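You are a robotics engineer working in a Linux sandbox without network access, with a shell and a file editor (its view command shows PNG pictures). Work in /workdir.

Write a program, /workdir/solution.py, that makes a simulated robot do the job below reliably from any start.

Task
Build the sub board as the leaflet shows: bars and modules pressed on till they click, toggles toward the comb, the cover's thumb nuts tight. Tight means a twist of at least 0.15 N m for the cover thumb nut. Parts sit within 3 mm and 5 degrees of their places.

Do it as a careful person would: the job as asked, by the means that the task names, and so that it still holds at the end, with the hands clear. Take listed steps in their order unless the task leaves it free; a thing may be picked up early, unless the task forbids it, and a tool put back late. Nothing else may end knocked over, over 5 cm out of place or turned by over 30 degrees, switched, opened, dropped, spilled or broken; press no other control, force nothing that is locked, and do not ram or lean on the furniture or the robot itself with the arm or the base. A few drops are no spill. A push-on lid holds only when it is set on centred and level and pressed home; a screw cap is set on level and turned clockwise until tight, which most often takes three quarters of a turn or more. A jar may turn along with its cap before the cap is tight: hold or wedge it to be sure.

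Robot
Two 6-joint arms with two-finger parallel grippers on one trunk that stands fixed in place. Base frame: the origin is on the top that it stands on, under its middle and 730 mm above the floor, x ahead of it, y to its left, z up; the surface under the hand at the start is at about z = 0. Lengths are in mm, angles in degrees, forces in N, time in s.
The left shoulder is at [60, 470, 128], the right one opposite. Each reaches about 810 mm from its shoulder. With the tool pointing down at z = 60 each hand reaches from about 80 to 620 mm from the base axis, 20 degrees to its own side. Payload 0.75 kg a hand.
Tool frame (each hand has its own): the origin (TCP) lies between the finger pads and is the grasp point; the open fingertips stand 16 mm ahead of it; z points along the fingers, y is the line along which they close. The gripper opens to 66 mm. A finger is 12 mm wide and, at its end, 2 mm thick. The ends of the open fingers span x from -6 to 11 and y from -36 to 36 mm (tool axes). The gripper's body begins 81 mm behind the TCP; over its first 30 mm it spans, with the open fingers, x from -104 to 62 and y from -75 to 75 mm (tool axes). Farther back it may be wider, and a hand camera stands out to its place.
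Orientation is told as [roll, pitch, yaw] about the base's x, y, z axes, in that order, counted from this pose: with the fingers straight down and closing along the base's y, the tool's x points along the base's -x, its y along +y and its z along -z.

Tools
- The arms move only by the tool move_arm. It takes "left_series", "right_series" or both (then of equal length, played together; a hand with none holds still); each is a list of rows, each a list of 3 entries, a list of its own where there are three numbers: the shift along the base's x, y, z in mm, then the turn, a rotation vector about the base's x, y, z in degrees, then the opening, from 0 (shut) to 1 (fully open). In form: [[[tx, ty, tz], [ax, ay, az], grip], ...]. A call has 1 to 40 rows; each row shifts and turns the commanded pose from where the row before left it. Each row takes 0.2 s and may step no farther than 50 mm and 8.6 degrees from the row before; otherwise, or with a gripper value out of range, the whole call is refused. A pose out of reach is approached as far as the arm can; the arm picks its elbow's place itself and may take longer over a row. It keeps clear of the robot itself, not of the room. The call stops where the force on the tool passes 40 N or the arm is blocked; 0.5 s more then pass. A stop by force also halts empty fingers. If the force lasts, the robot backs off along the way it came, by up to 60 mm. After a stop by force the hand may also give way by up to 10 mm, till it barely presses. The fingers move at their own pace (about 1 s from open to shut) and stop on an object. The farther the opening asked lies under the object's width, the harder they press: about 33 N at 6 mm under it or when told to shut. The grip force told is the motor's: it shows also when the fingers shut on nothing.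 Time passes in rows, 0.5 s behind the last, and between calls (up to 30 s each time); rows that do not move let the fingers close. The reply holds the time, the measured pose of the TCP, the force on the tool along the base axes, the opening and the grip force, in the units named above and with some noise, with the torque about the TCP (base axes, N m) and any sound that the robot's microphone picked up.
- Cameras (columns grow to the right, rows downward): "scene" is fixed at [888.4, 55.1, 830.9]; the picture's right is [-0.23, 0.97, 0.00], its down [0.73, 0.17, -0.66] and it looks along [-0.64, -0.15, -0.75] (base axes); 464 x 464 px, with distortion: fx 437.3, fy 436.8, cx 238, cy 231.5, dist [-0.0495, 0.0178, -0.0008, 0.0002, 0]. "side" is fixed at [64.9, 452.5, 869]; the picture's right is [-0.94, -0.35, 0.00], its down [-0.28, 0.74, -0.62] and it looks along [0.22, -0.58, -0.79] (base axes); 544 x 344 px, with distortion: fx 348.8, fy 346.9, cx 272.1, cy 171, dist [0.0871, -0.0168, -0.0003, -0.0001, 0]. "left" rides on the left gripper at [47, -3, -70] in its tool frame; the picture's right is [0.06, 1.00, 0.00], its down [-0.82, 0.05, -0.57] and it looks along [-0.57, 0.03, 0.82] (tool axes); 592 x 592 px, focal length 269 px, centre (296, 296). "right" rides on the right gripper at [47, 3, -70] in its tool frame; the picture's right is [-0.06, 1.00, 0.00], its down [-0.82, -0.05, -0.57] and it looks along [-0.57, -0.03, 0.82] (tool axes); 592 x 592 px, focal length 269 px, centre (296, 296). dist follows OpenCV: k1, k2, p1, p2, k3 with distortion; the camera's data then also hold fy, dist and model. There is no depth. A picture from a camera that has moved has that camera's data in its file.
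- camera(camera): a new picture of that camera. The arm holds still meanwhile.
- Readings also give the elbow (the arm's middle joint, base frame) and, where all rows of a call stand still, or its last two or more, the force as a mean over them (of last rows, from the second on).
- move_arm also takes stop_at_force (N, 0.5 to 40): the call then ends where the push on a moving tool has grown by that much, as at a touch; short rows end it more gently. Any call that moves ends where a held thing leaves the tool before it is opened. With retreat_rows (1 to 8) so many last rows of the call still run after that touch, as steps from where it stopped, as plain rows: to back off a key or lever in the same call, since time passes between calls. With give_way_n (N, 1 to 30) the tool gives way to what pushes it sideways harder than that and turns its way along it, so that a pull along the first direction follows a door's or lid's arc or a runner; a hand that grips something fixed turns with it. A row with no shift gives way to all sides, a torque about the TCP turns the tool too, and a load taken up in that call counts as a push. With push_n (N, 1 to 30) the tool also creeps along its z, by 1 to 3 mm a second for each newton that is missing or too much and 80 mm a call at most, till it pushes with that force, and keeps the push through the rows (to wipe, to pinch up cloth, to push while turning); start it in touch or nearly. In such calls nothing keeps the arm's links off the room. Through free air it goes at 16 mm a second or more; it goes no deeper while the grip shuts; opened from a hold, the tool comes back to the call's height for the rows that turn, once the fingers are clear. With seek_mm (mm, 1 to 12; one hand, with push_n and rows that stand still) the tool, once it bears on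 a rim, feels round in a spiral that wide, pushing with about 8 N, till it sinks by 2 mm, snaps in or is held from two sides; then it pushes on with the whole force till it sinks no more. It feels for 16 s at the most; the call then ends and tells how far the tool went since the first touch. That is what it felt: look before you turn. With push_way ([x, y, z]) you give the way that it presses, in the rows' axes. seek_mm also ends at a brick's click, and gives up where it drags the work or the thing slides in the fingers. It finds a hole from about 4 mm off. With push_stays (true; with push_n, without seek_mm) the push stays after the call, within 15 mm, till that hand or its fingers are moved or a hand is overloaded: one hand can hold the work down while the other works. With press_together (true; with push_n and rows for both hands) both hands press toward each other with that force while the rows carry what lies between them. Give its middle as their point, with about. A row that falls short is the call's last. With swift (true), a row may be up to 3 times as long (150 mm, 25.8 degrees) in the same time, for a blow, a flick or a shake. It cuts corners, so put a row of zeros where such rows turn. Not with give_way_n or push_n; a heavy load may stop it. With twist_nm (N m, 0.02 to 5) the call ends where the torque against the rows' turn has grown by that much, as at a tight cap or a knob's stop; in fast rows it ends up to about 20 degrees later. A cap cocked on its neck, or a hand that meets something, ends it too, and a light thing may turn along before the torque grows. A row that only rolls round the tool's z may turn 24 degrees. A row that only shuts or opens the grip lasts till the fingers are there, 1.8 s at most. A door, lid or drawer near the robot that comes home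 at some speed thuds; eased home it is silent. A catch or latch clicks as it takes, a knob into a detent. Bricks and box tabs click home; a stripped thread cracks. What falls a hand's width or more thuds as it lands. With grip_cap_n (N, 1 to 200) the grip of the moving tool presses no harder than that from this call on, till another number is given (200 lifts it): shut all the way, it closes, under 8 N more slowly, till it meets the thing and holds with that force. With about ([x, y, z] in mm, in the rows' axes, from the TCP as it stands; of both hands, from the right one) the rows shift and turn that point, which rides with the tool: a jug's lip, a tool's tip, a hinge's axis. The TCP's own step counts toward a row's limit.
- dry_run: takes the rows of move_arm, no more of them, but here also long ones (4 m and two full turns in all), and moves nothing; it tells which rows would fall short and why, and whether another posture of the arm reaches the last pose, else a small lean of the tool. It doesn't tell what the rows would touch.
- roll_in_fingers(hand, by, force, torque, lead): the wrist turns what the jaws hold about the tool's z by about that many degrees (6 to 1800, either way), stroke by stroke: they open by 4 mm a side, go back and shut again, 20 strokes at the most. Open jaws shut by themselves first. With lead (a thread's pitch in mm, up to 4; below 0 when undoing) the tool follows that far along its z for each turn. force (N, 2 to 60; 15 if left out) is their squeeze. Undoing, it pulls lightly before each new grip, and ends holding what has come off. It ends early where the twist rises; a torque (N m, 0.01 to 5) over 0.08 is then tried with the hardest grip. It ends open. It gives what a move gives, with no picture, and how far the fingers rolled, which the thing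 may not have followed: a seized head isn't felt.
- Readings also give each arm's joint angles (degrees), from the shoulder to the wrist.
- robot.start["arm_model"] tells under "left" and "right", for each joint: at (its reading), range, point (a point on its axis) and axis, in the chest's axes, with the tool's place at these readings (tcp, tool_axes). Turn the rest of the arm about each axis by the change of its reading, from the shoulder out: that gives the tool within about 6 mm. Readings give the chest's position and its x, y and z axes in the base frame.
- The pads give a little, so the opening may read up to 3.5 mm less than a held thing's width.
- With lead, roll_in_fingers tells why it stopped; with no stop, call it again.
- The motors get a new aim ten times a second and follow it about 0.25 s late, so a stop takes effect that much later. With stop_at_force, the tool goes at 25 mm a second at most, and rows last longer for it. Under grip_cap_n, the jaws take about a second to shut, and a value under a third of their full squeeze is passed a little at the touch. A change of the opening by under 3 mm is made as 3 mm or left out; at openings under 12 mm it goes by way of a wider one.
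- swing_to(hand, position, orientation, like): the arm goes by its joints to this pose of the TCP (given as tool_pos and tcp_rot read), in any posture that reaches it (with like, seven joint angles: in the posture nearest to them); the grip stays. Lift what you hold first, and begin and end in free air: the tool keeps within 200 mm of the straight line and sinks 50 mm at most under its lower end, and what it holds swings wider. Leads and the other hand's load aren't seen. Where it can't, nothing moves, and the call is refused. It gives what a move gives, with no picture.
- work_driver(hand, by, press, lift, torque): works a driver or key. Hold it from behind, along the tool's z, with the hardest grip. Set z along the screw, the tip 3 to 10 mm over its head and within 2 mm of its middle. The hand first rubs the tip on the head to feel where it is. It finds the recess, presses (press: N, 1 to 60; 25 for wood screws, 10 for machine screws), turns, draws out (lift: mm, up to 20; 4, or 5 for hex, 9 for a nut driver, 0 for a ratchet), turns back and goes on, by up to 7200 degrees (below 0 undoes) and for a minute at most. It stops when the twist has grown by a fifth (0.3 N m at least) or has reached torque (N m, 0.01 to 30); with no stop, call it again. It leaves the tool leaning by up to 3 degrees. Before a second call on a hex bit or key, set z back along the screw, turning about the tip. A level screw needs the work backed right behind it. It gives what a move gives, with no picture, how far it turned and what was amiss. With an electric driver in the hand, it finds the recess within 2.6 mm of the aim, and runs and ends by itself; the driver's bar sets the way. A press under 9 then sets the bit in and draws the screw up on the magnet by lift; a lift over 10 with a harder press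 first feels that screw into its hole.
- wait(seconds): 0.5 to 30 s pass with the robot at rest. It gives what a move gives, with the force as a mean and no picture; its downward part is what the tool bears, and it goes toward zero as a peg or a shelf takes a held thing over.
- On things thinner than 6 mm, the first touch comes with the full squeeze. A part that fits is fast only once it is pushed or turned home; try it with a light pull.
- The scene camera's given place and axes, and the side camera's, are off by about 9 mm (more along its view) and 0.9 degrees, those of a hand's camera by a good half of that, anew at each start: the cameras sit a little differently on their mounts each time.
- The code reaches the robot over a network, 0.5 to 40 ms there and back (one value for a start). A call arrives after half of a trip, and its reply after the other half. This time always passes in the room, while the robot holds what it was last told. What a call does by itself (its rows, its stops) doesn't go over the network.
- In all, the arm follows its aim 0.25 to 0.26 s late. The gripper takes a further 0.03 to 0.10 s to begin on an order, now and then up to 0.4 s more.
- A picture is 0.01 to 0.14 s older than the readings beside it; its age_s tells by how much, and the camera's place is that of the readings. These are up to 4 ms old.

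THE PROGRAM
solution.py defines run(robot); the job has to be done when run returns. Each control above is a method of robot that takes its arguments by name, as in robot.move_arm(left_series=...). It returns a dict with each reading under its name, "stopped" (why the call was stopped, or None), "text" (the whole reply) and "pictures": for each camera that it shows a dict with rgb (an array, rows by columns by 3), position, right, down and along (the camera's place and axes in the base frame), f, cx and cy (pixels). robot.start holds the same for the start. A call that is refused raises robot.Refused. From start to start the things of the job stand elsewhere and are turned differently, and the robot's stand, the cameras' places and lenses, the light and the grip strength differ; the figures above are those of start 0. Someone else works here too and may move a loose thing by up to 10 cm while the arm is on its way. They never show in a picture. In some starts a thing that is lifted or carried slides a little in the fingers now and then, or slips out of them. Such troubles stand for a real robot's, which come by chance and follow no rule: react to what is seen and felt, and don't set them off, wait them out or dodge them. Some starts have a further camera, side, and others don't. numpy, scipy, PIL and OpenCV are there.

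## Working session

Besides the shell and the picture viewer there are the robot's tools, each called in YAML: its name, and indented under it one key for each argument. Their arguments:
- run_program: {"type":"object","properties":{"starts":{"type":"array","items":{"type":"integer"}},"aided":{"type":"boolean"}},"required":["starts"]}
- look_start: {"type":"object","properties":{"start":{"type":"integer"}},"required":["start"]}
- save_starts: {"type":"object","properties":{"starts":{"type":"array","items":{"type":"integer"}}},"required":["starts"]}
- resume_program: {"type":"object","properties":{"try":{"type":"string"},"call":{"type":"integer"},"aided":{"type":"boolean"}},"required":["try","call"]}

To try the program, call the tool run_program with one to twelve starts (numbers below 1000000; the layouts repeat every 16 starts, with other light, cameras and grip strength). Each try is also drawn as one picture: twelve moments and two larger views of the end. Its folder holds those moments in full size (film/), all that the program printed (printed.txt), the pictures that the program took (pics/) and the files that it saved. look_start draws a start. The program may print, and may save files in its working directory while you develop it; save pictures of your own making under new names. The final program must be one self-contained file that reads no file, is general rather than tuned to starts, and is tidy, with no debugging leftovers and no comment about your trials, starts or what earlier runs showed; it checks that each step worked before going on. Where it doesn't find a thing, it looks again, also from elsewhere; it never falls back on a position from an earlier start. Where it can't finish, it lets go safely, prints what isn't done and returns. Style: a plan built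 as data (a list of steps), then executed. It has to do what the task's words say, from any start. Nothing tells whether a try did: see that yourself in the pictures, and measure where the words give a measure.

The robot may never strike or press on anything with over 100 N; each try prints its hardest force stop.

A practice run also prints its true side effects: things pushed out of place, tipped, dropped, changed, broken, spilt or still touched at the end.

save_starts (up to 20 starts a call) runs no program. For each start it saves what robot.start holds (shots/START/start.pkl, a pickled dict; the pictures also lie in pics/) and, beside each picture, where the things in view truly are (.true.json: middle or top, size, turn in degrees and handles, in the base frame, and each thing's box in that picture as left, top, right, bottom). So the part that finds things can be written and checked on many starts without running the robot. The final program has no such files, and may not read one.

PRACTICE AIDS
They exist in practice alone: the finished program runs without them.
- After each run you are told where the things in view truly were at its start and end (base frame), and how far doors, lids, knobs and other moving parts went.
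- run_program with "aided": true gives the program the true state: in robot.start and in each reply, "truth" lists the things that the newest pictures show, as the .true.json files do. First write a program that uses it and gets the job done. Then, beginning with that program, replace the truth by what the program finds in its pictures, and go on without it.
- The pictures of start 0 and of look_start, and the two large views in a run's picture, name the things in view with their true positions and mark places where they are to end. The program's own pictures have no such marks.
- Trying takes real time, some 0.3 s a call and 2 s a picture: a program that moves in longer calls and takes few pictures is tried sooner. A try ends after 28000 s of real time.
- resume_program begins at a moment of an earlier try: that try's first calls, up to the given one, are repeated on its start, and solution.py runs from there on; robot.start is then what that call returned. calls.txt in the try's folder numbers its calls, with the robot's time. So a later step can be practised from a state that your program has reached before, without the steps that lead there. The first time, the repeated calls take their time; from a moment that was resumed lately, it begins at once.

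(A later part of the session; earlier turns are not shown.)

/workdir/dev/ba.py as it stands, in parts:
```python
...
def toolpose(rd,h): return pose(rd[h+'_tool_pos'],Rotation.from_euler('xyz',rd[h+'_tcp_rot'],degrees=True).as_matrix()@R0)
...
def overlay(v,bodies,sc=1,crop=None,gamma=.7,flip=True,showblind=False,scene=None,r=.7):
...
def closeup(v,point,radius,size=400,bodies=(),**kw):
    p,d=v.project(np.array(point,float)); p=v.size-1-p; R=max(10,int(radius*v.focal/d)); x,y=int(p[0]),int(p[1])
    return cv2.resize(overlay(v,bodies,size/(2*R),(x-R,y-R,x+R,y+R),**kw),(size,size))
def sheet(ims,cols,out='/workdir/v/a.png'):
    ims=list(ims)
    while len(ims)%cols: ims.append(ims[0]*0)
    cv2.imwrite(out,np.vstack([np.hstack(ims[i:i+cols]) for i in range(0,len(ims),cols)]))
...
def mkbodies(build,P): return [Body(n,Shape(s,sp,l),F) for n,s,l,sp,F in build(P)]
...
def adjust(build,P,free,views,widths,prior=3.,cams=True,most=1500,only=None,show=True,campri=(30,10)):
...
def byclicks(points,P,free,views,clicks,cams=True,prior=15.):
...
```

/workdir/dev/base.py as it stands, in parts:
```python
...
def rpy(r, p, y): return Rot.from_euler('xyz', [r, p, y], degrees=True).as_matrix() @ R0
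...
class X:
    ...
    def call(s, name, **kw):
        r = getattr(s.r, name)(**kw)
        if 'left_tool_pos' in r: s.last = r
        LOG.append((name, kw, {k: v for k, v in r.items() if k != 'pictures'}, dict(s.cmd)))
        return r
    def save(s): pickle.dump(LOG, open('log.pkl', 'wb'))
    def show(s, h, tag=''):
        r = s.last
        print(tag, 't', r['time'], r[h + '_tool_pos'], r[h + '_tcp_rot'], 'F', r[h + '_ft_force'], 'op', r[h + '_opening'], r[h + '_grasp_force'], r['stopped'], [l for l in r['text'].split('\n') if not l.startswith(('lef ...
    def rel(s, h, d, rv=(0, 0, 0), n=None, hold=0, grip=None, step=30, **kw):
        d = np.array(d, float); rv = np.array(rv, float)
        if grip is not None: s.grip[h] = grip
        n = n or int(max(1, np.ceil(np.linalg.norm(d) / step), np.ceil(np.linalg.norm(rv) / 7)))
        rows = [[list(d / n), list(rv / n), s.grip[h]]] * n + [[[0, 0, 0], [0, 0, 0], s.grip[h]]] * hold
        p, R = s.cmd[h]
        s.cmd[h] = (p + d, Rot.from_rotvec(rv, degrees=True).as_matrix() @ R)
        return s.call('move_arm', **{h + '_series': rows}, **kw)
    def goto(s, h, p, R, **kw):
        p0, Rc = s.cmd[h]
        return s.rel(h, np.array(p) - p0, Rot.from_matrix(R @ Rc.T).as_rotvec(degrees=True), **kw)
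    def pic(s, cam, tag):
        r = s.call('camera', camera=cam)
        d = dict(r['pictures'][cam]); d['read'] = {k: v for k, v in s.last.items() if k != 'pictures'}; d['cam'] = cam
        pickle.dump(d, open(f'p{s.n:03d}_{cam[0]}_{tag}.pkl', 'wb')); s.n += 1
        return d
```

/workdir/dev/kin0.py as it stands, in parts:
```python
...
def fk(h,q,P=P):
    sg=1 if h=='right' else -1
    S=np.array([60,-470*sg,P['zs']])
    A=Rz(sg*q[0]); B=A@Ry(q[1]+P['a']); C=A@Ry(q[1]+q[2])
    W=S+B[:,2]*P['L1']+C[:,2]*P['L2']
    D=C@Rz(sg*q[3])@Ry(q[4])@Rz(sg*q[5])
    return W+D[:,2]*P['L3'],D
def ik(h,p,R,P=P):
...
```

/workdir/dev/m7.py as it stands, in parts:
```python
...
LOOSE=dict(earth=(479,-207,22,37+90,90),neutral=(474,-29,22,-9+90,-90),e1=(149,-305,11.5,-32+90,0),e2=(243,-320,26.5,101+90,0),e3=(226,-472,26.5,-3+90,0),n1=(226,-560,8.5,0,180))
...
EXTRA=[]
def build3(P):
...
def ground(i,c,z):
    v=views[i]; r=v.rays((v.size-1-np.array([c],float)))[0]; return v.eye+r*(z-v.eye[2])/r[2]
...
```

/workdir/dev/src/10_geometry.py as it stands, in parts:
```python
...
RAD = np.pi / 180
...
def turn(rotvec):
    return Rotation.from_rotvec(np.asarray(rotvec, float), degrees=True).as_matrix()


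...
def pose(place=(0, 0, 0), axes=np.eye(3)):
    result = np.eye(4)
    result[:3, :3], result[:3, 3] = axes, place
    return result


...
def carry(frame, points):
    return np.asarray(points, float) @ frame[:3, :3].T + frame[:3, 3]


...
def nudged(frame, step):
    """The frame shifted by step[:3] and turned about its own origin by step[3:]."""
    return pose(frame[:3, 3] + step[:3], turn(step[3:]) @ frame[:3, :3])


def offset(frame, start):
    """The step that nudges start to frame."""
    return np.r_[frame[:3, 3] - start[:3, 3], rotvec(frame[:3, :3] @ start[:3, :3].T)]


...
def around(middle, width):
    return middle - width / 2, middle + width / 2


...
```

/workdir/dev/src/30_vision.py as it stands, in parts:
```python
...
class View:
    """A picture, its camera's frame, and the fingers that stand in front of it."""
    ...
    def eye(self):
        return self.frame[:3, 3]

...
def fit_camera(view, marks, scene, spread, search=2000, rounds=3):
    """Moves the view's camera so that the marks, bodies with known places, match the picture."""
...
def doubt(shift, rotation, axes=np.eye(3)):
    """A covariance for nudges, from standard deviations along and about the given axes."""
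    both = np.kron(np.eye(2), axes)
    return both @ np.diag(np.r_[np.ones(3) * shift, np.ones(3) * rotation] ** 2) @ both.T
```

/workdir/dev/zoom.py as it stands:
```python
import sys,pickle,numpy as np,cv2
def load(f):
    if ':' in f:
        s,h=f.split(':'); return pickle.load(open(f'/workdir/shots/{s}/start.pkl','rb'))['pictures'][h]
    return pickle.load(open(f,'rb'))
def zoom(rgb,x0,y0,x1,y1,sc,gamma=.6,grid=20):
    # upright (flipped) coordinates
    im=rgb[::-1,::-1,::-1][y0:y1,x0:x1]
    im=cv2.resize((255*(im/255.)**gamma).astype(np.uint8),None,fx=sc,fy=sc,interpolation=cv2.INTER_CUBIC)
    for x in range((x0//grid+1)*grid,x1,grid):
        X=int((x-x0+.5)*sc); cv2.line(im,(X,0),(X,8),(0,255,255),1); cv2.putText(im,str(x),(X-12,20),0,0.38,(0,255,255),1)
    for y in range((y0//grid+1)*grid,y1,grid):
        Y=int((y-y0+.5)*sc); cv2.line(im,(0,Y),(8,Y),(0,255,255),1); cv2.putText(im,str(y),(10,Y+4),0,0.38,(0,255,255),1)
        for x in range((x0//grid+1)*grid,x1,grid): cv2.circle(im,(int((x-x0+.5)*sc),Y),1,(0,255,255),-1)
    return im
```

View /workdir/v/a.png

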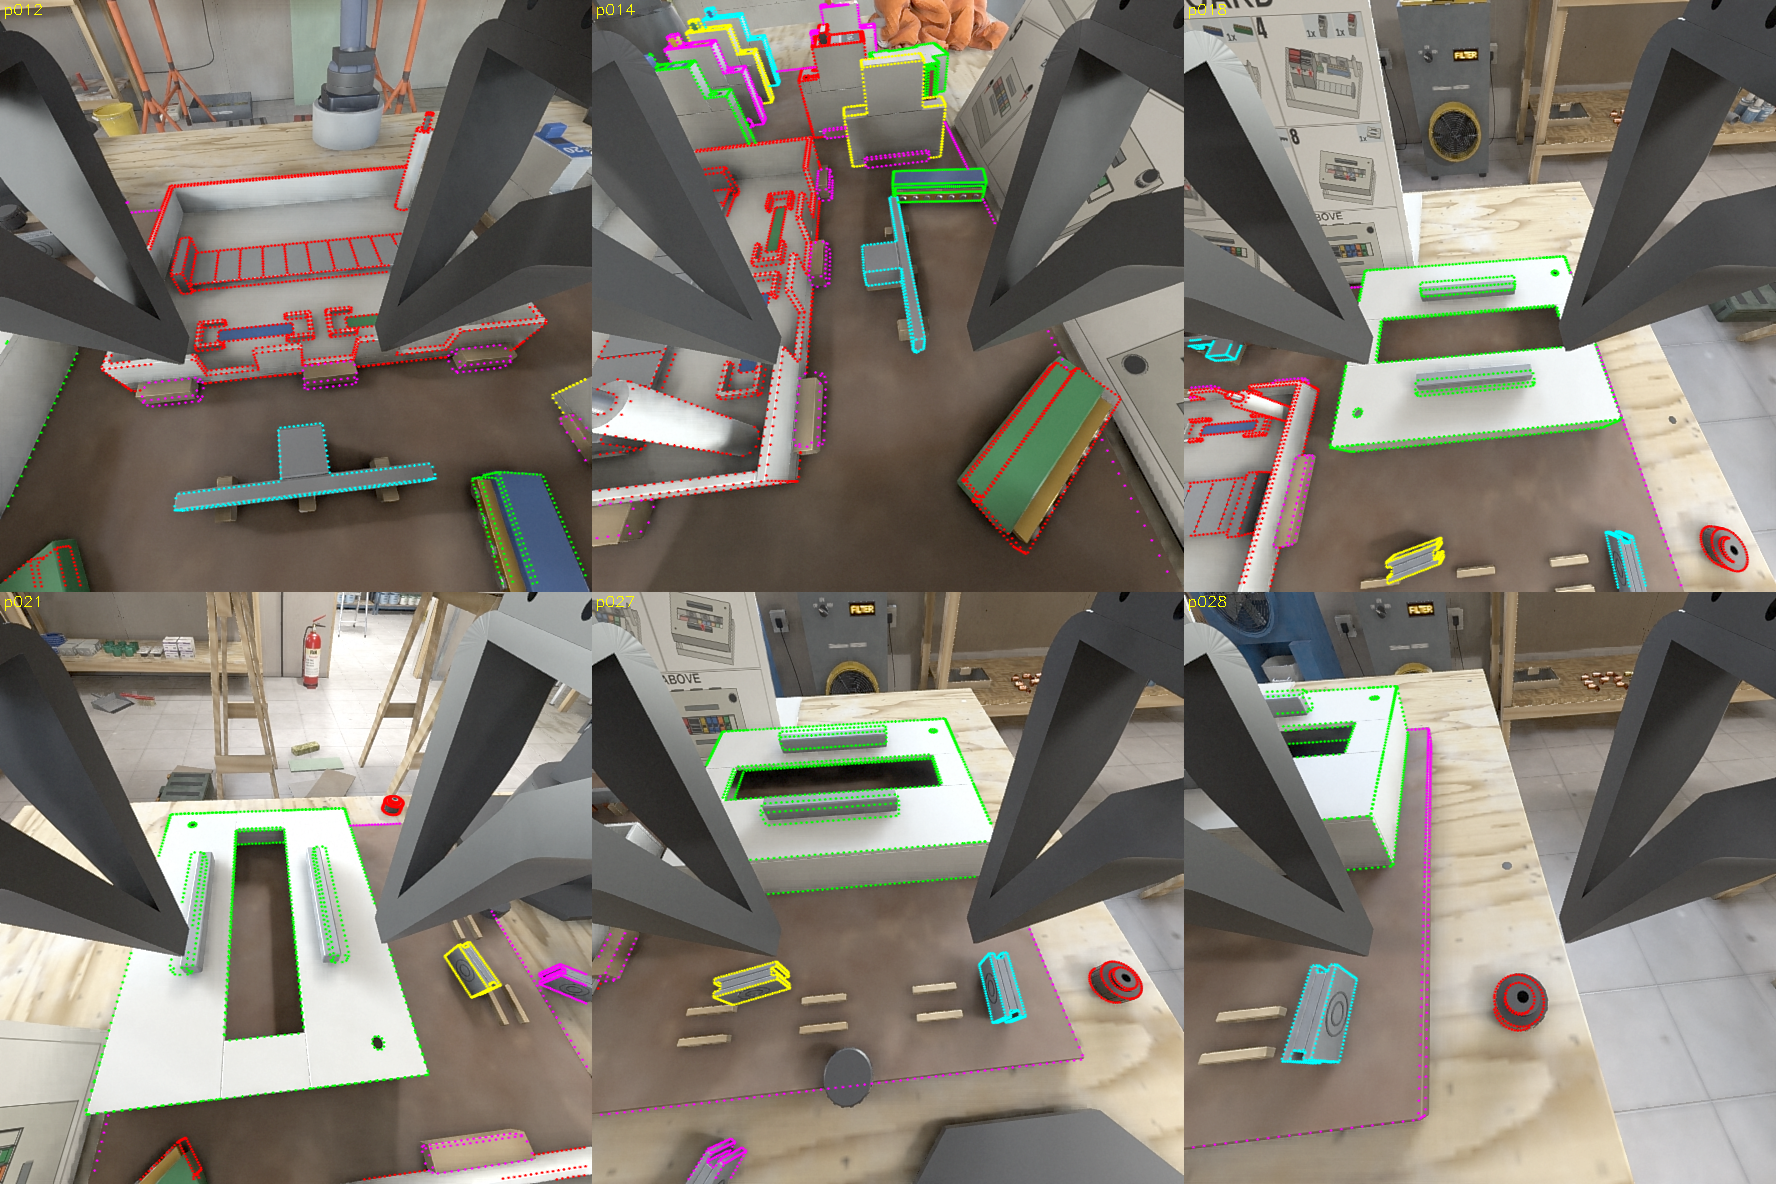

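```bash
cd /workdir/dev; cat > m8.py <<'E'
from m7 import *
M,FR,P3=pickle.load(open('cams5.pkl','rb')); P.update(P3)
for v,F in zip(views,FR): v.frame=F
if __name__=='__main__':
    for c in [(88,420),(146,416),(86,452),(138,448),(210,409),(254,405),(208,437),(255,433),(321,397),(364,393),(325,426),(370,422)]: print(ground(27,c,20),end=' ')
    print(); print('nut2',ground(27,(256,482),32))
    for c in [(215,480),(236,478),(218,521),(238,519),(299,512),(316,511),(371,459),(389,458),(380,501),(399,499)]: print(ground(12,c,24),end=' ')
    print('\ntable',[ground(18,c,0) for c in[(398,182),(220,193),(591,588)]],ground(28,(299,78),0),ground(28,(463,590),0),ground(11,(200,185),0),ground(11,(500,143),0))
    print('pole',ground(11,(355,203),0),ground(11,(320,190),0),ground(11,(390,190),0))
    print('armbase',[ground(27,c,20) for c in[(348,535),(430,513),(505,515),(590,570),(325,590)]])
    d=load('0:scene'); F=pose(d['position'],np.c_[d['right'],d['down'],d['along']]); v=View(d,F); B=mkbodies(build3,P)
    fit=fit_camera(v,B,B,doubt(8,.9),6000,5); print(fit.score,offset(v.frame,F)); v.kin=F; v.name='scen'
    sheet([overlay(v,B,3,(0,130,464,464),flip=False)],1); pickle.dump(v.frame,open('scene0.pkl','wb'))
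E
time python3 m8.py
```

```text
[ 231.76 -274.43   20.  ] [ 230.66 -309.8    20.  ] [ 214.13 -278.98   20.  ] [ 213.34 -308.82   20.  ] [ 230.97 -349.15   20.  ] [ 230.71 -376.71   20.  ] [ 215.25 -349.25   20.  ] [ 214.74 -377.18   20.  ] [ 231.45 -419.5    20.  ] [ 231.24 -447.4    20.  ] [ 214.52 -419.45   20.  ] [ 214.11 -447.03   20.  ] 
nut2 [ 190.55 -379.06   32.  ]
[ 428.68 -154.45   24.  ] [ 428.88 -144.78   24.  ] [ 443.5  -151.85   24.  ] [ 443.66 -143.31   24.  ] [ 443.87 -117.1    24.  ] [ 444.25 -109.78   24.  ] [427.79 -81.23  24.  ] [428.25 -72.75  24.  ] [443.59 -81.63  24.  ] [443.71 -73.26  24.  ] 
table [array([ 725.98, -599.52,    0.  ]), array([ 725.37, -270.75,    0.  ]), array([ 199.14, -590.17,    0.  ])] [ 720.69 -593.41    0.  ] [ 156.16 -599.94    0.  ] [ -35.68 -232.37    0.  ] [-94.65 286.58   0.  ]
pole [49.03 -6.37  0.  ] [  8.04 -49.42   0.  ] [24.01 51.36  0.  ]
armbase [array([ 164.17, -423.29,   20.  ]), array([ 168.76, -467.33,   20.  ]), array([ 164.41, -505.41,   20.  ]), array([ 141.32, -534.68,   20.  ]), array([ 146.19, -408.83,   20.  ])]
0.6235134717832368 [6.69 3.05 1.79 1.03 0.01 0.69]
real	0m2.307s
user	0m2.449s
sys	0m0.267s
```

View /workdir/v/a.png

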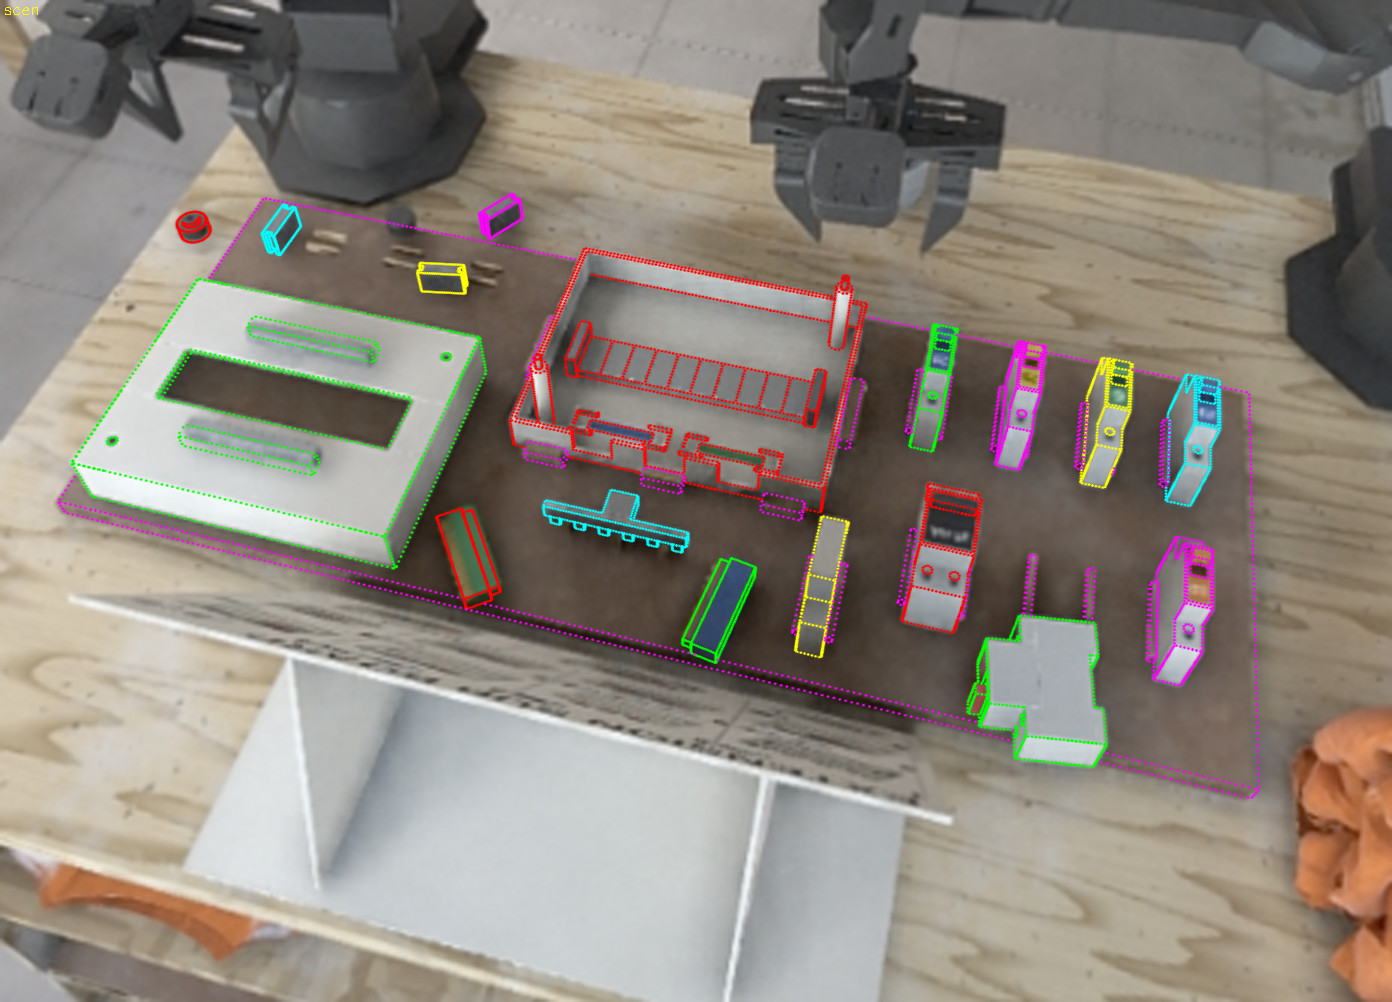

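```bash
cd /workdir/dev; cat > m9.py <<'E'
from m8 import *
import m7
m7.LOOSE['earth']=(479,-207,22,127,-90); m7.LOOSE['n2']=(190.5,-379,23.5,0,0); P.update(n2x=190.5,n2y=-379,n2a=0,rbx=48,wdt=7,wdz=25,esx=223,esy=-363,esp=70,esl=28,esg=6.5,esw=3.5,esz=20,cnl=16,cnw=7,cnz=27,cny=36,
  lfx=515,lfa=15,lf0=-275,lf1=90,lfh=330)
EXTRA.append(lambda P:[box(P.esx+e*(P.esg+np.array([0,P.esw])),around(P.esy+k*P.esp,P.esl),(15,P.esz),'strip') for e in(1,-1) for k in(-1,0,1)]+[box(around(436,P.cnl),around(-113+k*P.cny,P.cnw),(15,P.cnz),'strip') for k in(-1,1)])
def build4(P): return build3(P)+[('leaflet',[box((0,3),(P.lf0,P.lf1),(0,P.lfh),'paper')],[],6,pose([P.lfx,0,0],turn(Y*P.lfa)))]
d=load('0:scene'); sv=View(d,pickle.load(open('scene0.pkl','rb'))); sv.kin=sv.frame.copy(); sv.name='scen'
if __name__=='__main__':
    def lp(P):
        F=pose([P.lfx,0,0],turn(Y*P.lfa)); return dict(a=carry(F,[0,P.lf0,P.lfh]),b=carry(F,[0,P.lf1,P.lfh]),c=carry(F,[0,P.lf1,0]))
    byclicks(lp,P,'lfx lfa lf0 lf1 lfh'.split(),[sv,views[39]],[dict(a=(463-70/3,463-130-598/3),b=(463-951/3,463-130-821/3)),dict(c=(155,350))],cams=False,prior=60)
    vs=[v for i,v in enumerate(views) if i not in(16,48)]+[sv]
    adjust(build4,P,'lfx lfa lf0 lf1 lfh'.split(),vs,[10,8,6,4,3,2],cams=False,only=['leaflet'],prior=30)
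    fixed='a20x a20y a10x a10y b20x b20y mainx mainy n1a n2a'.split()
    adjust(build4,P,[k for k in P if k not in fixed],vs,[2.5,2,1.5,1.2,1,1],most=500)
    pickle.dump((M,[v.frame for v in views],dict(P)),open('/workdir/dev/cams6.pkl','wb'))
    B=mkbodies(build4,P)
    ims=[closeup(views[i],p,r,440,B) for i,p,r in[(14,(426,-113,30),55),(4,(426,-113,30),62),(14,(479,-207,22),45),(19,(360,-373,60),70),(23,(243,-320,27),26),(26,(149,-305,12),26),(29,(226,-560,9),22),(39,(510,60,20),90)]]
    sheet(ims,4)
E
time python3 m9.py
```

```text
click rms 0.1798844336275688 max 0.4402017623427023 lfx=522.6, lfa=29.1, lf0=-288.0, lf1=116.4, lfh=327.0
rms 1.21 scores [0.8  0.78 0.75 0.74 0.   0.66 0.7  0.72 0.59 0.   0.   0.   0.   0.8  0.64 0.48 0.72 0.73 0.5  0.75 0.86 0.75 0.73 0.64 0.   0.   0.76 0.   0.   0.74 0.83 0.89 0.12 0.15 0.12 0.5  0.6  0.68 0.59 0.88 0.5  0.55 0.86
 0.29 0.95 0.95 0.87 0.71]
lfx=526.86, lfa=27.20, lf0=-294.02, lf1=117.04, lfh=363.44(±7.7)
rms 0.44 scores [0.78 0.79 0.83 0.84 0.82 0.81 0.81 0.73 0.76 0.77 0.79 0.84 0.79 0.75 0.72 0.83 0.76 0.81 0.83 0.8  0.72 0.79 0.77 0.71 0.7  0.7  0.8  0.76 0.69 0.82 0.74 0.77 0.75 0.72 0.69 0.71 0.7  0.77 0.74 0.76 0.77 0.77 0.74
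 0.73 0.68 0.69 0.72 0.74]
lx=179.97, ly=234.69, top=46.65, t=2.79, fl=18.80, sx=65.99, sy=99.93, sz=97.42, pz=86.10, pd=12.06, sd=4.36, rx=0.06, ry=0.04, rz=26.11, pitch=18.01, rw=34.96, ew=7.94, el=39.33, ez=40.12, eg=0.50, hx=59.98, hy=42.99, hl=71.33, hw=15.23, ht=1.88, ha=15.54, hz=23.44, gl=49.91, gw=8.91, ny=-0.01, np=55.07, nw=29.88, nz=26.15, cx=288.02, cy=-92.95, w=17.51, W=35.42, L=82.11, hb=49.30, nl=44.76, hn=71.29, sw=35.44, sh=5.30, t0=-15.56, t1=-8.14, tw=5.68, tz=78.89, f0=-20.43, f1=20.24, fw=2.47, k0=-8.00, k1=0.79, kw=6.19, scx=26.88, scd=6.32, o0=-36.96, o1=-32.08, ow=8.74, stl=59.73, stg=0.48, stw=4.24, stz=22.38, bx0=185.82, bx1=509.52, by0=-512.95, by1=330.34, mx=484.21, my=182.15, myaw=8.13, a25x=263.00, a25y=151.98, a6x=263.00, a6y=215.01, elbx=407.95, elby=111.99, blankx=448.03, blanky=37.06, hb0=39.24, cl=103.82, ct=5.97, cb=9.75, ch=23.06, chw=20.09, chl=18.91, chb=9.77, tw2=6.61, tt=2.84(±0.3), cox=425.97, coy=-112.99, coz=17.43, bl=69.04, bw=13.47, bh=19.93, brl=63.46, brw=6.38, brh=26.03, enl=35.62, ent=10.60, enh=22.34, enf=3.04, enc=29.01, enb=2.75(±0.5), nd=25.12, nb=15.86, nbh=3.99, nh=15.71, cvl=235.21, cvw=179.85, cvh=41.86, wl=182.56, ww=46.38, rbx=46.13, rbl=98.92, rbw=10.18, rbh=54.47, hd=6.74, hox=65.94, hoy=99.98, cvx=407.88, cvy=-373.05, cvyaw=-0.02, wdl=29.95, wdt=8.56, wdz=26.35, wdy=93.01, wds=60.03, earthx=478.28, earthy=-206.51, eartha=126.83, neutralx=473.34, neutraly=-29.26, neutrala=81.04, e1x=148.77, e1y=-305.10, e1a=57.81, e2x=242.84, e2y=-320.37, e2a=191.20, e3x=225.70, e3y=-472.25, e3a=86.69, n1x=225.82, n1y=-560.06, n2x=189.65, n2y=-379.01, esx=222.92, esy=-363.21, esp=70.06, esl=27.79, esg=6.38, esw=3.57, esz=20.56, cnl=15.68, cnw=7.07, cnz=26.23, cny=36.12, lfx=526.60, lfa=27.58, lf0=-294.30, lf1=117.38, lfh=363.31(±2.8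)
real	0m57.360s
user	1m45.187s
sys	0m1.010s
```

View /workdir/v/a.png

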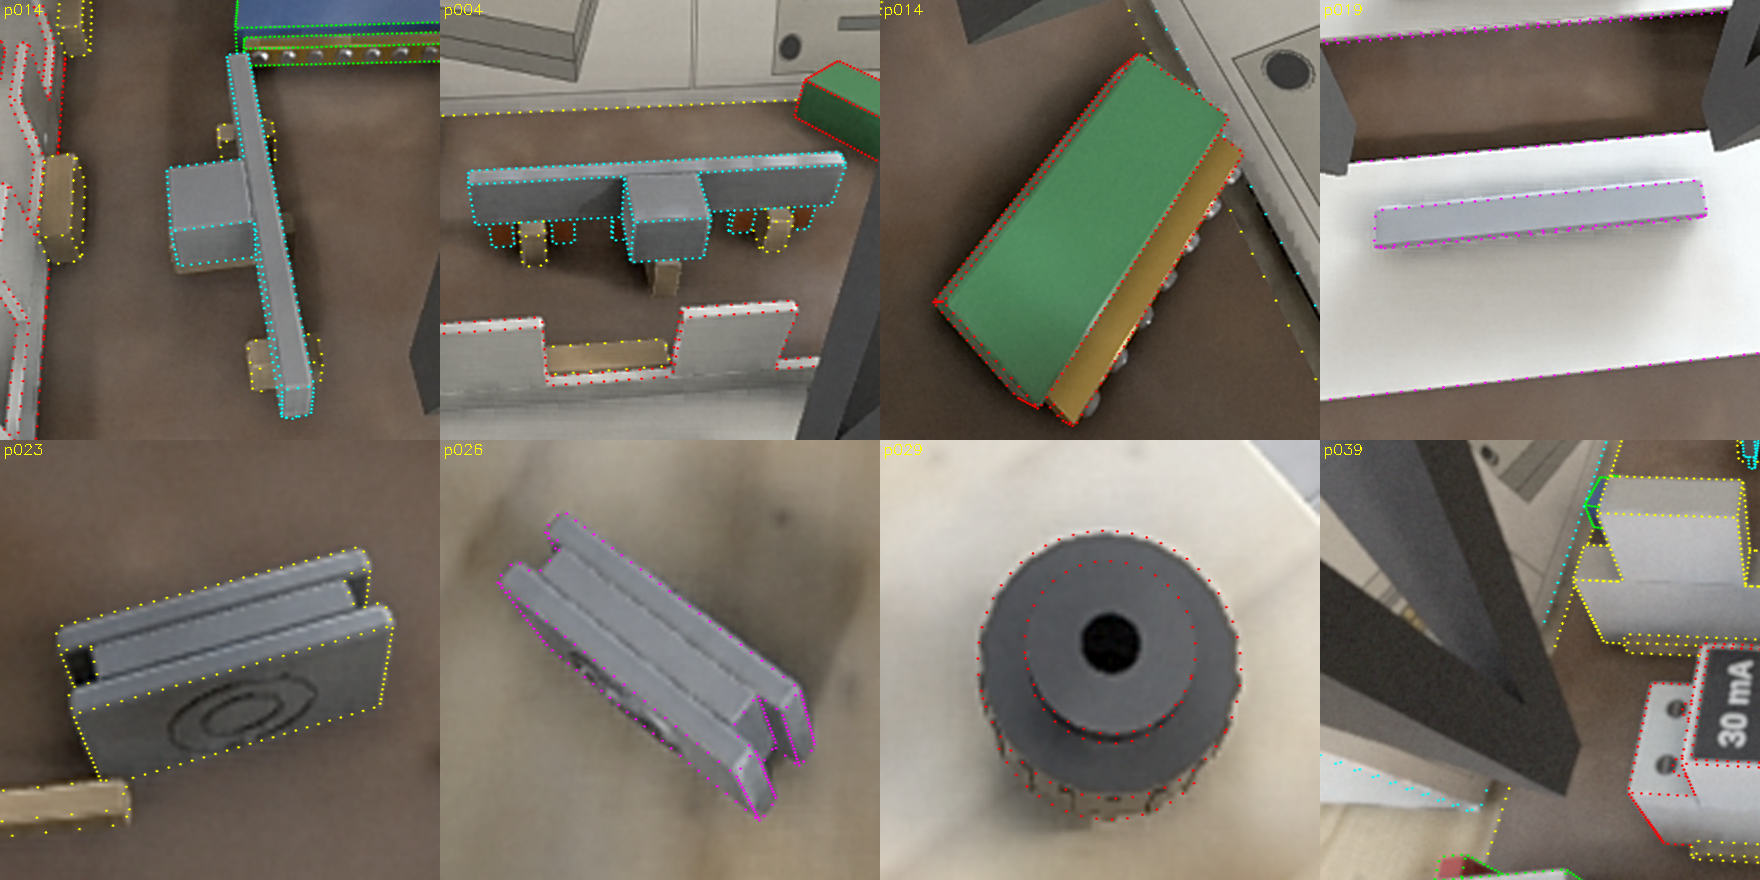

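```bash
cd /workdir/dev; cat > k1.py <<'E'
from ba import *
from kin0 import ik
M,FR,P=pickle.load(open('cams6.pkl','rb')); fs=sorted(glob.glob('/workdir/runs/004_start0/p*.pkl'))
def chain(h,q):
    sg=1 if h=='right' else -1; S=np.array([60,-470*sg,127.9])
    A=turn(Z*sg*q[0]); B=A@turn(Y*(q[1]+11.31)); C=A@turn(Y*(q[1]+q[2])); E=S+B[:,2]*305.94; W=E+C[:,2]*300
    D1=C@turn(Z*sg*q[3]); D2=D1@turn(Y*q[4]); D=D2@turn(Z*sg*q[5])
    axes=np.array([Z*sg,A[:,1],A[:,1],C[:,2]*sg,D1[:,1],D[:,2]*sg]); pts=np.array([S,S,E,W,W,W])
    masses=[(1,.8,S+B[:,2]*228),(2,.74,E+C[:,2]*185),(4,.12,W+D[:,2]*47),(5,.85,W+D[:,2]*105-D[:,0]*8)]
    tau=np.array([sum(m*9.81e-3*np.cross(c-pts[j],-Z)@axes[j] for k,m,c in masses if k>=j) for j in range(6)])
    return pose(W+D[:,2]*199.7,D),tau
for h,idx in(('right',[i for i in range(31) if i not in(16,29)]),('left',range(31,48))):
    rd=[load(fs[i])['read'] for i in idx]; T=[toolpose(r,h) for r in rd]; Q=[ik(h,t[:3,3],t[:3,:3]) for t in T]
    for q,r in zip(Q,rd):
        if abs(q[5]-r[h+'_joint angles'][6])>90: q[5]+=360*np.sign(r[h+'_joint angles'][6]-q[5])
    TAU=[chain(h,q)[1] for q in Q]
    def res(x,mask,pri=True):
        x=x*mask; out=[]
        for i,q,tau in zip(idx,Q,TAU):
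            F=nudged(chain(h,q+x[:6]+x[6:12]*tau)[0],np.r_[x[18:21],0,0,0])@nudged(M[h],x[12:18]); out.append(offset(FR[i],F)/[1,1,1,.3,.3,.3])
        return np.r_[np.concatenate(out),x*.03] if pri else np.array(out)*[1,1,1,.3,.3,.3]
    for name,m in(('offs',[1]*6+[0]*15),('offs+mount',[1]*6+[0]*6+[1]*6+[0]*3),('+sag',[1]*6+[0,1,1,0,1,0]+[1]*6+[0]*3),('all',[1]*6+[0,1,1,0,1,0]+[1]*9)):
        m=np.array(m); r=least_squares(res,np.zeros(21),args=(m,)); e=res(r.x,m,False); print(h,name,'rms',e.std(0),'\n   ',r.x[:6],r.x[6:12],r.x[12:18],r.x[18:])
    for i,q,t,ee in list(zip(idx,Q,TAU,e))[::2]: print(i,np.round(q),t[[1,2,4]],ee)
E
time python3 k1.py
```

```text
right offs rms [2.28 1.84 0.66 0.2  0.11 0.09] 
    [-0.89  0.01 -0.18  1.31  1.4   0.53] [0. 0. 0. 0. 0. 0.] [0. 0. 0. 0. 0. 0.] [0. 0. 0.]
right offs+mount rms [0.87 1.05 0.85 0.18 0.09 0.07] 
    [-0.87  0.22 -0.86  1.21  1.8   0.3 ] [-12.37   1.82  -0.59  11.69   8.57  -0.  ] [ 3.09 -0.11  2.07 -0.16  0.11  0.29] [0. 0. 0.]
right +sag rms [0.73 1.06 0.58 0.19 0.09 0.07] 
    [-0.86  0.82 -0.61  1.22  1.5   0.29] [-2.74 -0.07 -0.01 -2.67 -1.31  6.04] [ 3.31 -0.21  0.24 -0.16  0.06  0.3 ] [0. 0. 0.]
right all rms [0.39 0.34 0.48 0.17 0.07 0.08] 
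    [-0.35 -0.01 -0.15  1.27  1.53  0.64] [-0.91 -0.02 -0.01 -9.16 -0.54 -2.37] [ 3.5   0.1  -2.93 -0.14  0.06  0.44] [ 4.32 -1.11 -3.93]
0 [62.  9. 79. -0. 93. 62.] [6.6  4.22 0.02] [ 1.17 -0.89  1.16  0.2   0.12 -0.15]
2 [61. 14. 94. -0. 73. 61.] [6.95 4.   0.01] [ 0.17  0.17  0.93  0.22  0.02 -0.02]
4 [56. 28. 80. -0. 73. 56.] [8.37 4.02 0.03] [-0.4   0.58  0.32  0.12  0.02  0.02]
6 [52. 18. 88. -0. 76. 52.] [7.41 4.07 0.02] [0.19 0.04 0.28 0.08 0.08 0.04]
8 [ 50.  19.  85.   1.  76. -41.] [7.61 4.11 0.04] [-0.27  0.03  0.16  0.03  0.01 -0.03]
10 [ 56.  16.  82.   1.  84. -79.] [ 7.34  4.13 -0.03] [ 0.34 -0.12  0.38  0.11  0.08 -0.06]
12 [  47.   30.   70.    0.   82. -133.] [ 8.65  4.05 -0.08] [-0.27  0.16 -0.17 -0.05 -0.01  0.02]
14 [ 40.  27.  81.   1.  74. -51.] [8.28 4.02 0.01] [-0.06  0.53 -1.08 -0.02  0.12 -0.01]
17 [ 35.  24.  79.   0.  79. -10.] [8.12 4.14 0.04] [-0.36  0.04 -0.77 -0.1   0.02 -0.02]
19 [ 16.   3. 102.   3.  85.  15.] [ 5.65  3.95 -0.1 ] [ 0.32  0.1  -0.59 -0.35  0.15  0.04]
21 [ 27.   5.  96.  -1.  81. 117.] [ 6.01  4.08 -0.05] [ 0.77 -0.39 -0.79 -0.13  0.14 -0.02]
23 [ 42. -17. 138.  -0.  58.  42.] [2.97 3.62 0.05] [-0.33 -0.3   0.04  0.16  0.01  0.18]
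25 [ 37. -16. 139.   1.  57. -63.] [2.96 3.55 0.03] [0.06 0.26 0.   0.08 0.07 0.13]
27 [ 22. -30. 137.   0.  73.  22.] [1.86 4.06 0.06] [-0.21 -0.32  0.01 -0.12  0.02 -0.04]
30 [ 16. -21. 112.  -0.  90.  17.] [3.08 4.26 0.06] [-0.34 -0.41 -0.14 -0.3  -0.01 -0.16]
left offs rms [1.4  1.38 1.67 0.14 0.09 0.1 ] 
    [ 1.48  0.75 -0.22 -4.41  0.76  1.67] [0. 0. 0. 0. 0. 0.] [0. 0. 0. 0. 0. 0.] [0. 0. 0.]
left offs+mount rms [0.64 0.45 1.67 0.14 0.07 0.09] 
    [ 1.43  0.93 -0.63 -4.36  0.93  0.93] [ 11.7   12.28 -11.92  -0.79   0.33  -0.  ] [ 2.11 -0.68  0.77 -0.06  0.02 -0.68] [0. 0. 0.]
left +sag rms [0.63 0.38 1.58 0.15 0.1  0.09] 
    [ 1.41  1.48 -0.65 -4.36  0.38  0.93] [-1.5  -0.06  0.1  10.06  0.67 -1.75] [ 2.22 -0.66 -2.19 -0.08  0.02 -0.69] [0. 0. 0.]
left all rms [0.31 0.29 1.48 0.13 0.08 0.09] 
    [ 1.3   0.47 -0.77 -4.38  0.67  0.77] [-20.31  -0.01   0.25  -2.54  -1.67 -20.76] [ 3.35 -0.53 -8.69 -0.05 -0.01 -0.74] [ 1.98 -3.11 -8.73]
31 [59. -4. 99.  0. 85. 59.] [5.07 4.22 0.03] [-0.78 -0.56 -0.68 -0.11  0.06 -0.15]
33 [ 57.   5. 101.   1.  75. -33.] [6.05 4.08 0.04] [-0.   -0.15 -0.32  0.21  0.06  0.  ]
35 [ 32. -16. 133.   1.  64. -58.] [3.22 3.76 0.01] [-0.2  -0.05  0.58 -0.03 -0.13  0.16]
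37 [ 21.   8. 106.   1.  68. -69.] [ 6.15  3.82 -0.01] [ 0.09  0.14  1.85 -0.12 -0.19  0.19]
39 [ 43.  25.  71.   1.  85. -47.] [8.27 4.2  0.03] [ 0.06 -0.34  0.77  0.03  0.01  0.02]
41 [36. 24. 75.  0. 82. 36.] [8.19 4.18 0.04] [ 0.22  0.05  1.57 -0.27 -0.05  0.02]
43 [50. 37. 51.  1. 91. 20.] [9.45 4.26 0.06] [-0.07  0.33  0.57 -0.13  0.03 -0.15]
45 [78. 26. 68. -0. 87. 78.] [8.37 4.19 0.  ] [-0.22 -0.06 -3.14  0.13  0.   -0.08]
47 [ 70.  -9. 122.  -0.  67.  70.] [4.18 3.88 0.02] [ 0.34  0.28 -1.64  0.14 -0.02  0.07]
real	0m19.168s
user	0m18.709s
sys	0m0.111s
```

```bash
cd /workdir
cd dev; cat > k2.py <<'E'
exec(open('k1.py').read().split("for h,idx in")[0])
for run,stop in(('004_start0',999),('006_start8',999),('005_start0',999)):
  L=pickle.load(open(f'../runs/{run}/log.pkl','rb'))
  for h in('right','left'):
    rows=[];prev=None
    for name,kw,r,cmd in L:
        if name!='move_arm' or h+'_series' not in kw: continue
        if r['stopped'] or 'out of reach' in r['text']: break
        T=toolpose(r,h); q=ik(h,T[:3,3],T[:3,:3]); qc=ik(h,*cmd[h]); e=(qc-q+180)%360-180
        if prev is not None: rows.append(np.r_[e,(q-prev+180)%360-180,chain(h,q)[1],q,r[h+'_ft_force'],r[h+'_wrist_torque']])
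        prev=q
    if len(rows)<8: continue
    R=np.array(rows); print(run,h,len(R))
    # joint torque implied by the wrench
    TQ=[]
    for x in R:
        q=x[18:24]; F=chain(h,q)[0]; J=np.array([offset(chain(h,q+.01*np.eye(6)[j])[0],F)/.01 for j in range(6)]); TQ.append(J[:,:3]@x[24:27]/RAD/1000+J[:,3:]@x[27:30])
    TQ=np.array(TQ)
    for j in range(6):
        k=abs(R[:,6+j])>.5; s=np.sign(R[k,6+j]); t=R[k,12+j]
        out=''
        if k.sum()>5:
            A=np.c_[s*0+1,s]; 
            if j in(1,2): A=np.c_[A,t-t.mean(),s*(t-t.mean())]
            c=np.linalg.lstsq(A,R[k,j],rcond=None)[0]; out=f'n={k.sum()} coef {c} tmean {t.mean():.1f} res {(A@c-R[k,j]).std():.2f}'
        A=np.c_[np.ones(len(R)),TQ[:,j],R[:,12+j]]; c=np.linalg.lstsq(A[:,:3 if j in(1,2,4) else 2],R[:,j],rcond=None)[0]
        print('  j',j,out,'| e vs wrench',c,'res %.2f'%(A[:,:len(c)]@c-R[:,j]).std())
E
python3 k2.py
```

```text
004_start0 right 30
  j 0 n=25 coef [-0.03 -0.03] tmean 0.0 res 0.32 | e vs wrench [-0.02 -0.13] res 0.33
  j 1 n=27 coef [-0.3   0.52 -0.2   0.09] tmean 6.0 res 0.38 | e vs wrench [ 0.82 -0.07 -0.18] res 0.66
  j 2 n=28 coef [-0.29  0.37 -0.03 -0.1 ] tmean 4.0 res 0.50 | e vs wrench [ 2.16 -0.12 -0.61] res 0.51
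  j 3 n=10 coef [ 0.02 -0.18] tmean -0.0 res 0.45 | e vs wrench [-0.12 -0.05] res 0.48
  j 4 n=26 coef [-0.19  0.24] tmean 0.0 res 0.58 | e vs wrench [-0.26 -0.03  3.89] res 0.55
  j 5 n=28 coef [0.06 0.03] tmean 0.0 res 0.52 | e vs wrench [ 0.04 -3.24] res 0.53
004_start0 left 18
  j 0 n=17 coef [ 0.35 -0.04] tmean 0.0 res 0.27 | e vs wrench [ 0.31 -0.24] res 0.28
  j 1 n=16 coef [-0.02  0.44 -0.07  0.14] tmean 6.6 res 0.40 | e vs wrench [ 0.02 -0.26  0.02] res 0.60
  j 2 n=18 coef [ 0.38  0.05 -2.29 -0.4 ] tmean 4.1 res 0.63 | e vs wrench [ 8.77 -0.07 -2.04] res 0.61
  j 3  | e vs wrench [-0.72 -0.17] res 0.56
  j 4 n=18 coef [-1.21 -0.03] tmean 0.0 res 0.92 | e vs wrench [-2.08 -0.22 31.1 ] res 0.73
  j 5 n=17 coef [0.45 0.1 ] tmean 0.0 res 0.39 | e vs wrench [0.4  2.45] res 0.40
006_start8 right 24
  j 0 n=8 coef [-0.11  0.02] tmean 0.0 res 0.19 | e vs wrench [-0.12 -0.31] res 0.22
  j 1 n=9 coef [-0.35  0.74 -0.35  0.05] tmean 8.2 res 0.38 | e vs wrench [ 0.72 -0.21 -0.11] res 0.72
  j 2 n=15 coef [-0.27  0.15 -6.6   7.2 ] tmean 4.2 res 0.77 | e vs wrench [24.02 -0.05 -5.79] res 0.75
  j 3 n=9 coef [ 0.09 -0.19] tmean 0.0 res 0.48 | e vs wrench [0.19 1.43] res 0.49
  j 4 n=14 coef [-0.48 -0.53] tmean 0.0 res 0.75 | e vs wrench [-0.59 -0.09  7.4 ] res 0.61
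  j 5 n=18 coef [0.11 0.02] tmean 0.0 res 0.25 | e vs wrench [ 0.1 -2.2] res 0.23
006_start8 left 17
  j 0 n=9 coef [ 0.69 -0.02] tmean 0.0 res 0.30 | e vs wrench [0.69 0.41] res 0.26
  j 1 n=10 coef [-0.07  0.86 -0.23  0.14] tmean 5.7 res 0.50 | e vs wrench [ 1.12  1.11 -0.25] res 0.59
  j 2 n=11 coef [ 0.32  0.78  6.3  -6.01] tmean 4.2 res 0.45 | e vs wrench [-3.48 -0.29  0.95] res 0.42
  j 3 n=7 coef [-0.58  0.26] tmean -0.1 res 0.67 | e vs wrench [-0.67  0.11] res 0.59
  j 4 n=11 coef [-1.34 -0.04] tmean 0.0 res 0.80 | e vs wrench [-1.4   0.23 -2.41] res 0.53
  j 5 n=11 coef [0.51 0.09] tmean 0.0 res 0.54 | e vs wrench [0.2  3.75] res 0.58
005_start0 right 121
  j 0  | e vs wrench [ 0.31 -0.11] res 0.12
  j 1  | e vs wrench [22.02 -0.03 -3.06] res 0.47
  j 2 n=21 coef [-0.51  0.48 16.34 -1.83] tmean 4.2 res 0.17 | e vs wrench [-31.27  -0.2    7.38] res 0.21
  j 3  | e vs wrench [-0.64  0.03] res 0.03
  j 4 n=19 coef [-0.03  0.19] tmean 0.0 res 0.17 | e vs wrench [ 0.17  0.11 -5.21] res 0.15
  j 5  | e vs wrench [ 0.54 -1.39] res 0.11
```

```bash
cd /workdir; cat > dev/e5.py <<'E'
def run(robot):
    x=X(robot); h='right'
    x.goto(h,[300,-113,170],rpy(0,0,60),hold=1)
    q0=ik(h,*x.cmd[h]); q=q0.copy(); out=[]
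    def go(q,n=1,tag=''):
        p,R=fk(h,q); x.goto(h,p,R,n=n); qr=ik(h,*x.pose(h)); out.append((tag,q.copy(),qr,x.last[h+'_ft_force'],x.last[h+'_wrist_torque']))
    for j in range(6):
        for s in [1]*6+[-1]*12+[1]*8:
            q[j]+=.3*s; go(q,1,j)
    pickle.dump(out,open('hyst.pkl','wb'))
    x.goto(h,[140,-150,90],rpy(0,0,0),grip=0,hold=4); x.show(h,'over')
    x.rel(h,[0,0,-40],n=8); x.show(h,'down'); x.pic(h,'touch')
    for k in range(2):
        x.rel(h,[0,0,-60],n=12,stop_at_force=8); x.show(h,'touch'); x.pic(h,'touch')
        x.rel(h,[0,0,0],n=2); x.show(h,'still')
        for i in range(5): x.rel(h,[0,0,4],n=1); x.show(h,'up4')
        x.rel(h,[0,0,-8],n=2); x.show(h,'down8')
    x.rel(h,[0,0,0],n=10,push_n=15); x.show(h,'push')
    x.rel(h,[0,0,0],n=2); x.show(h,'still')
    for i in range(6): x.rel(h,[0,0,4],n=1); x.show(h,'up4')
    x.rel(h,[0,0,60],n=3); x.show(h,'up')
    x.call('swing_to',hand=h,position=[140,-150,110],orientation=[0,0,0]); x.show(h,'swing')
    x.save()
E
(cat dev/base.py; sed -n '4,/^if __name__/p' dev/kin0.py | grep -v '^if __name__'; cat dev/e5.py) > solution.py; python3 -c "import solution"
```

```text
(no output)
```

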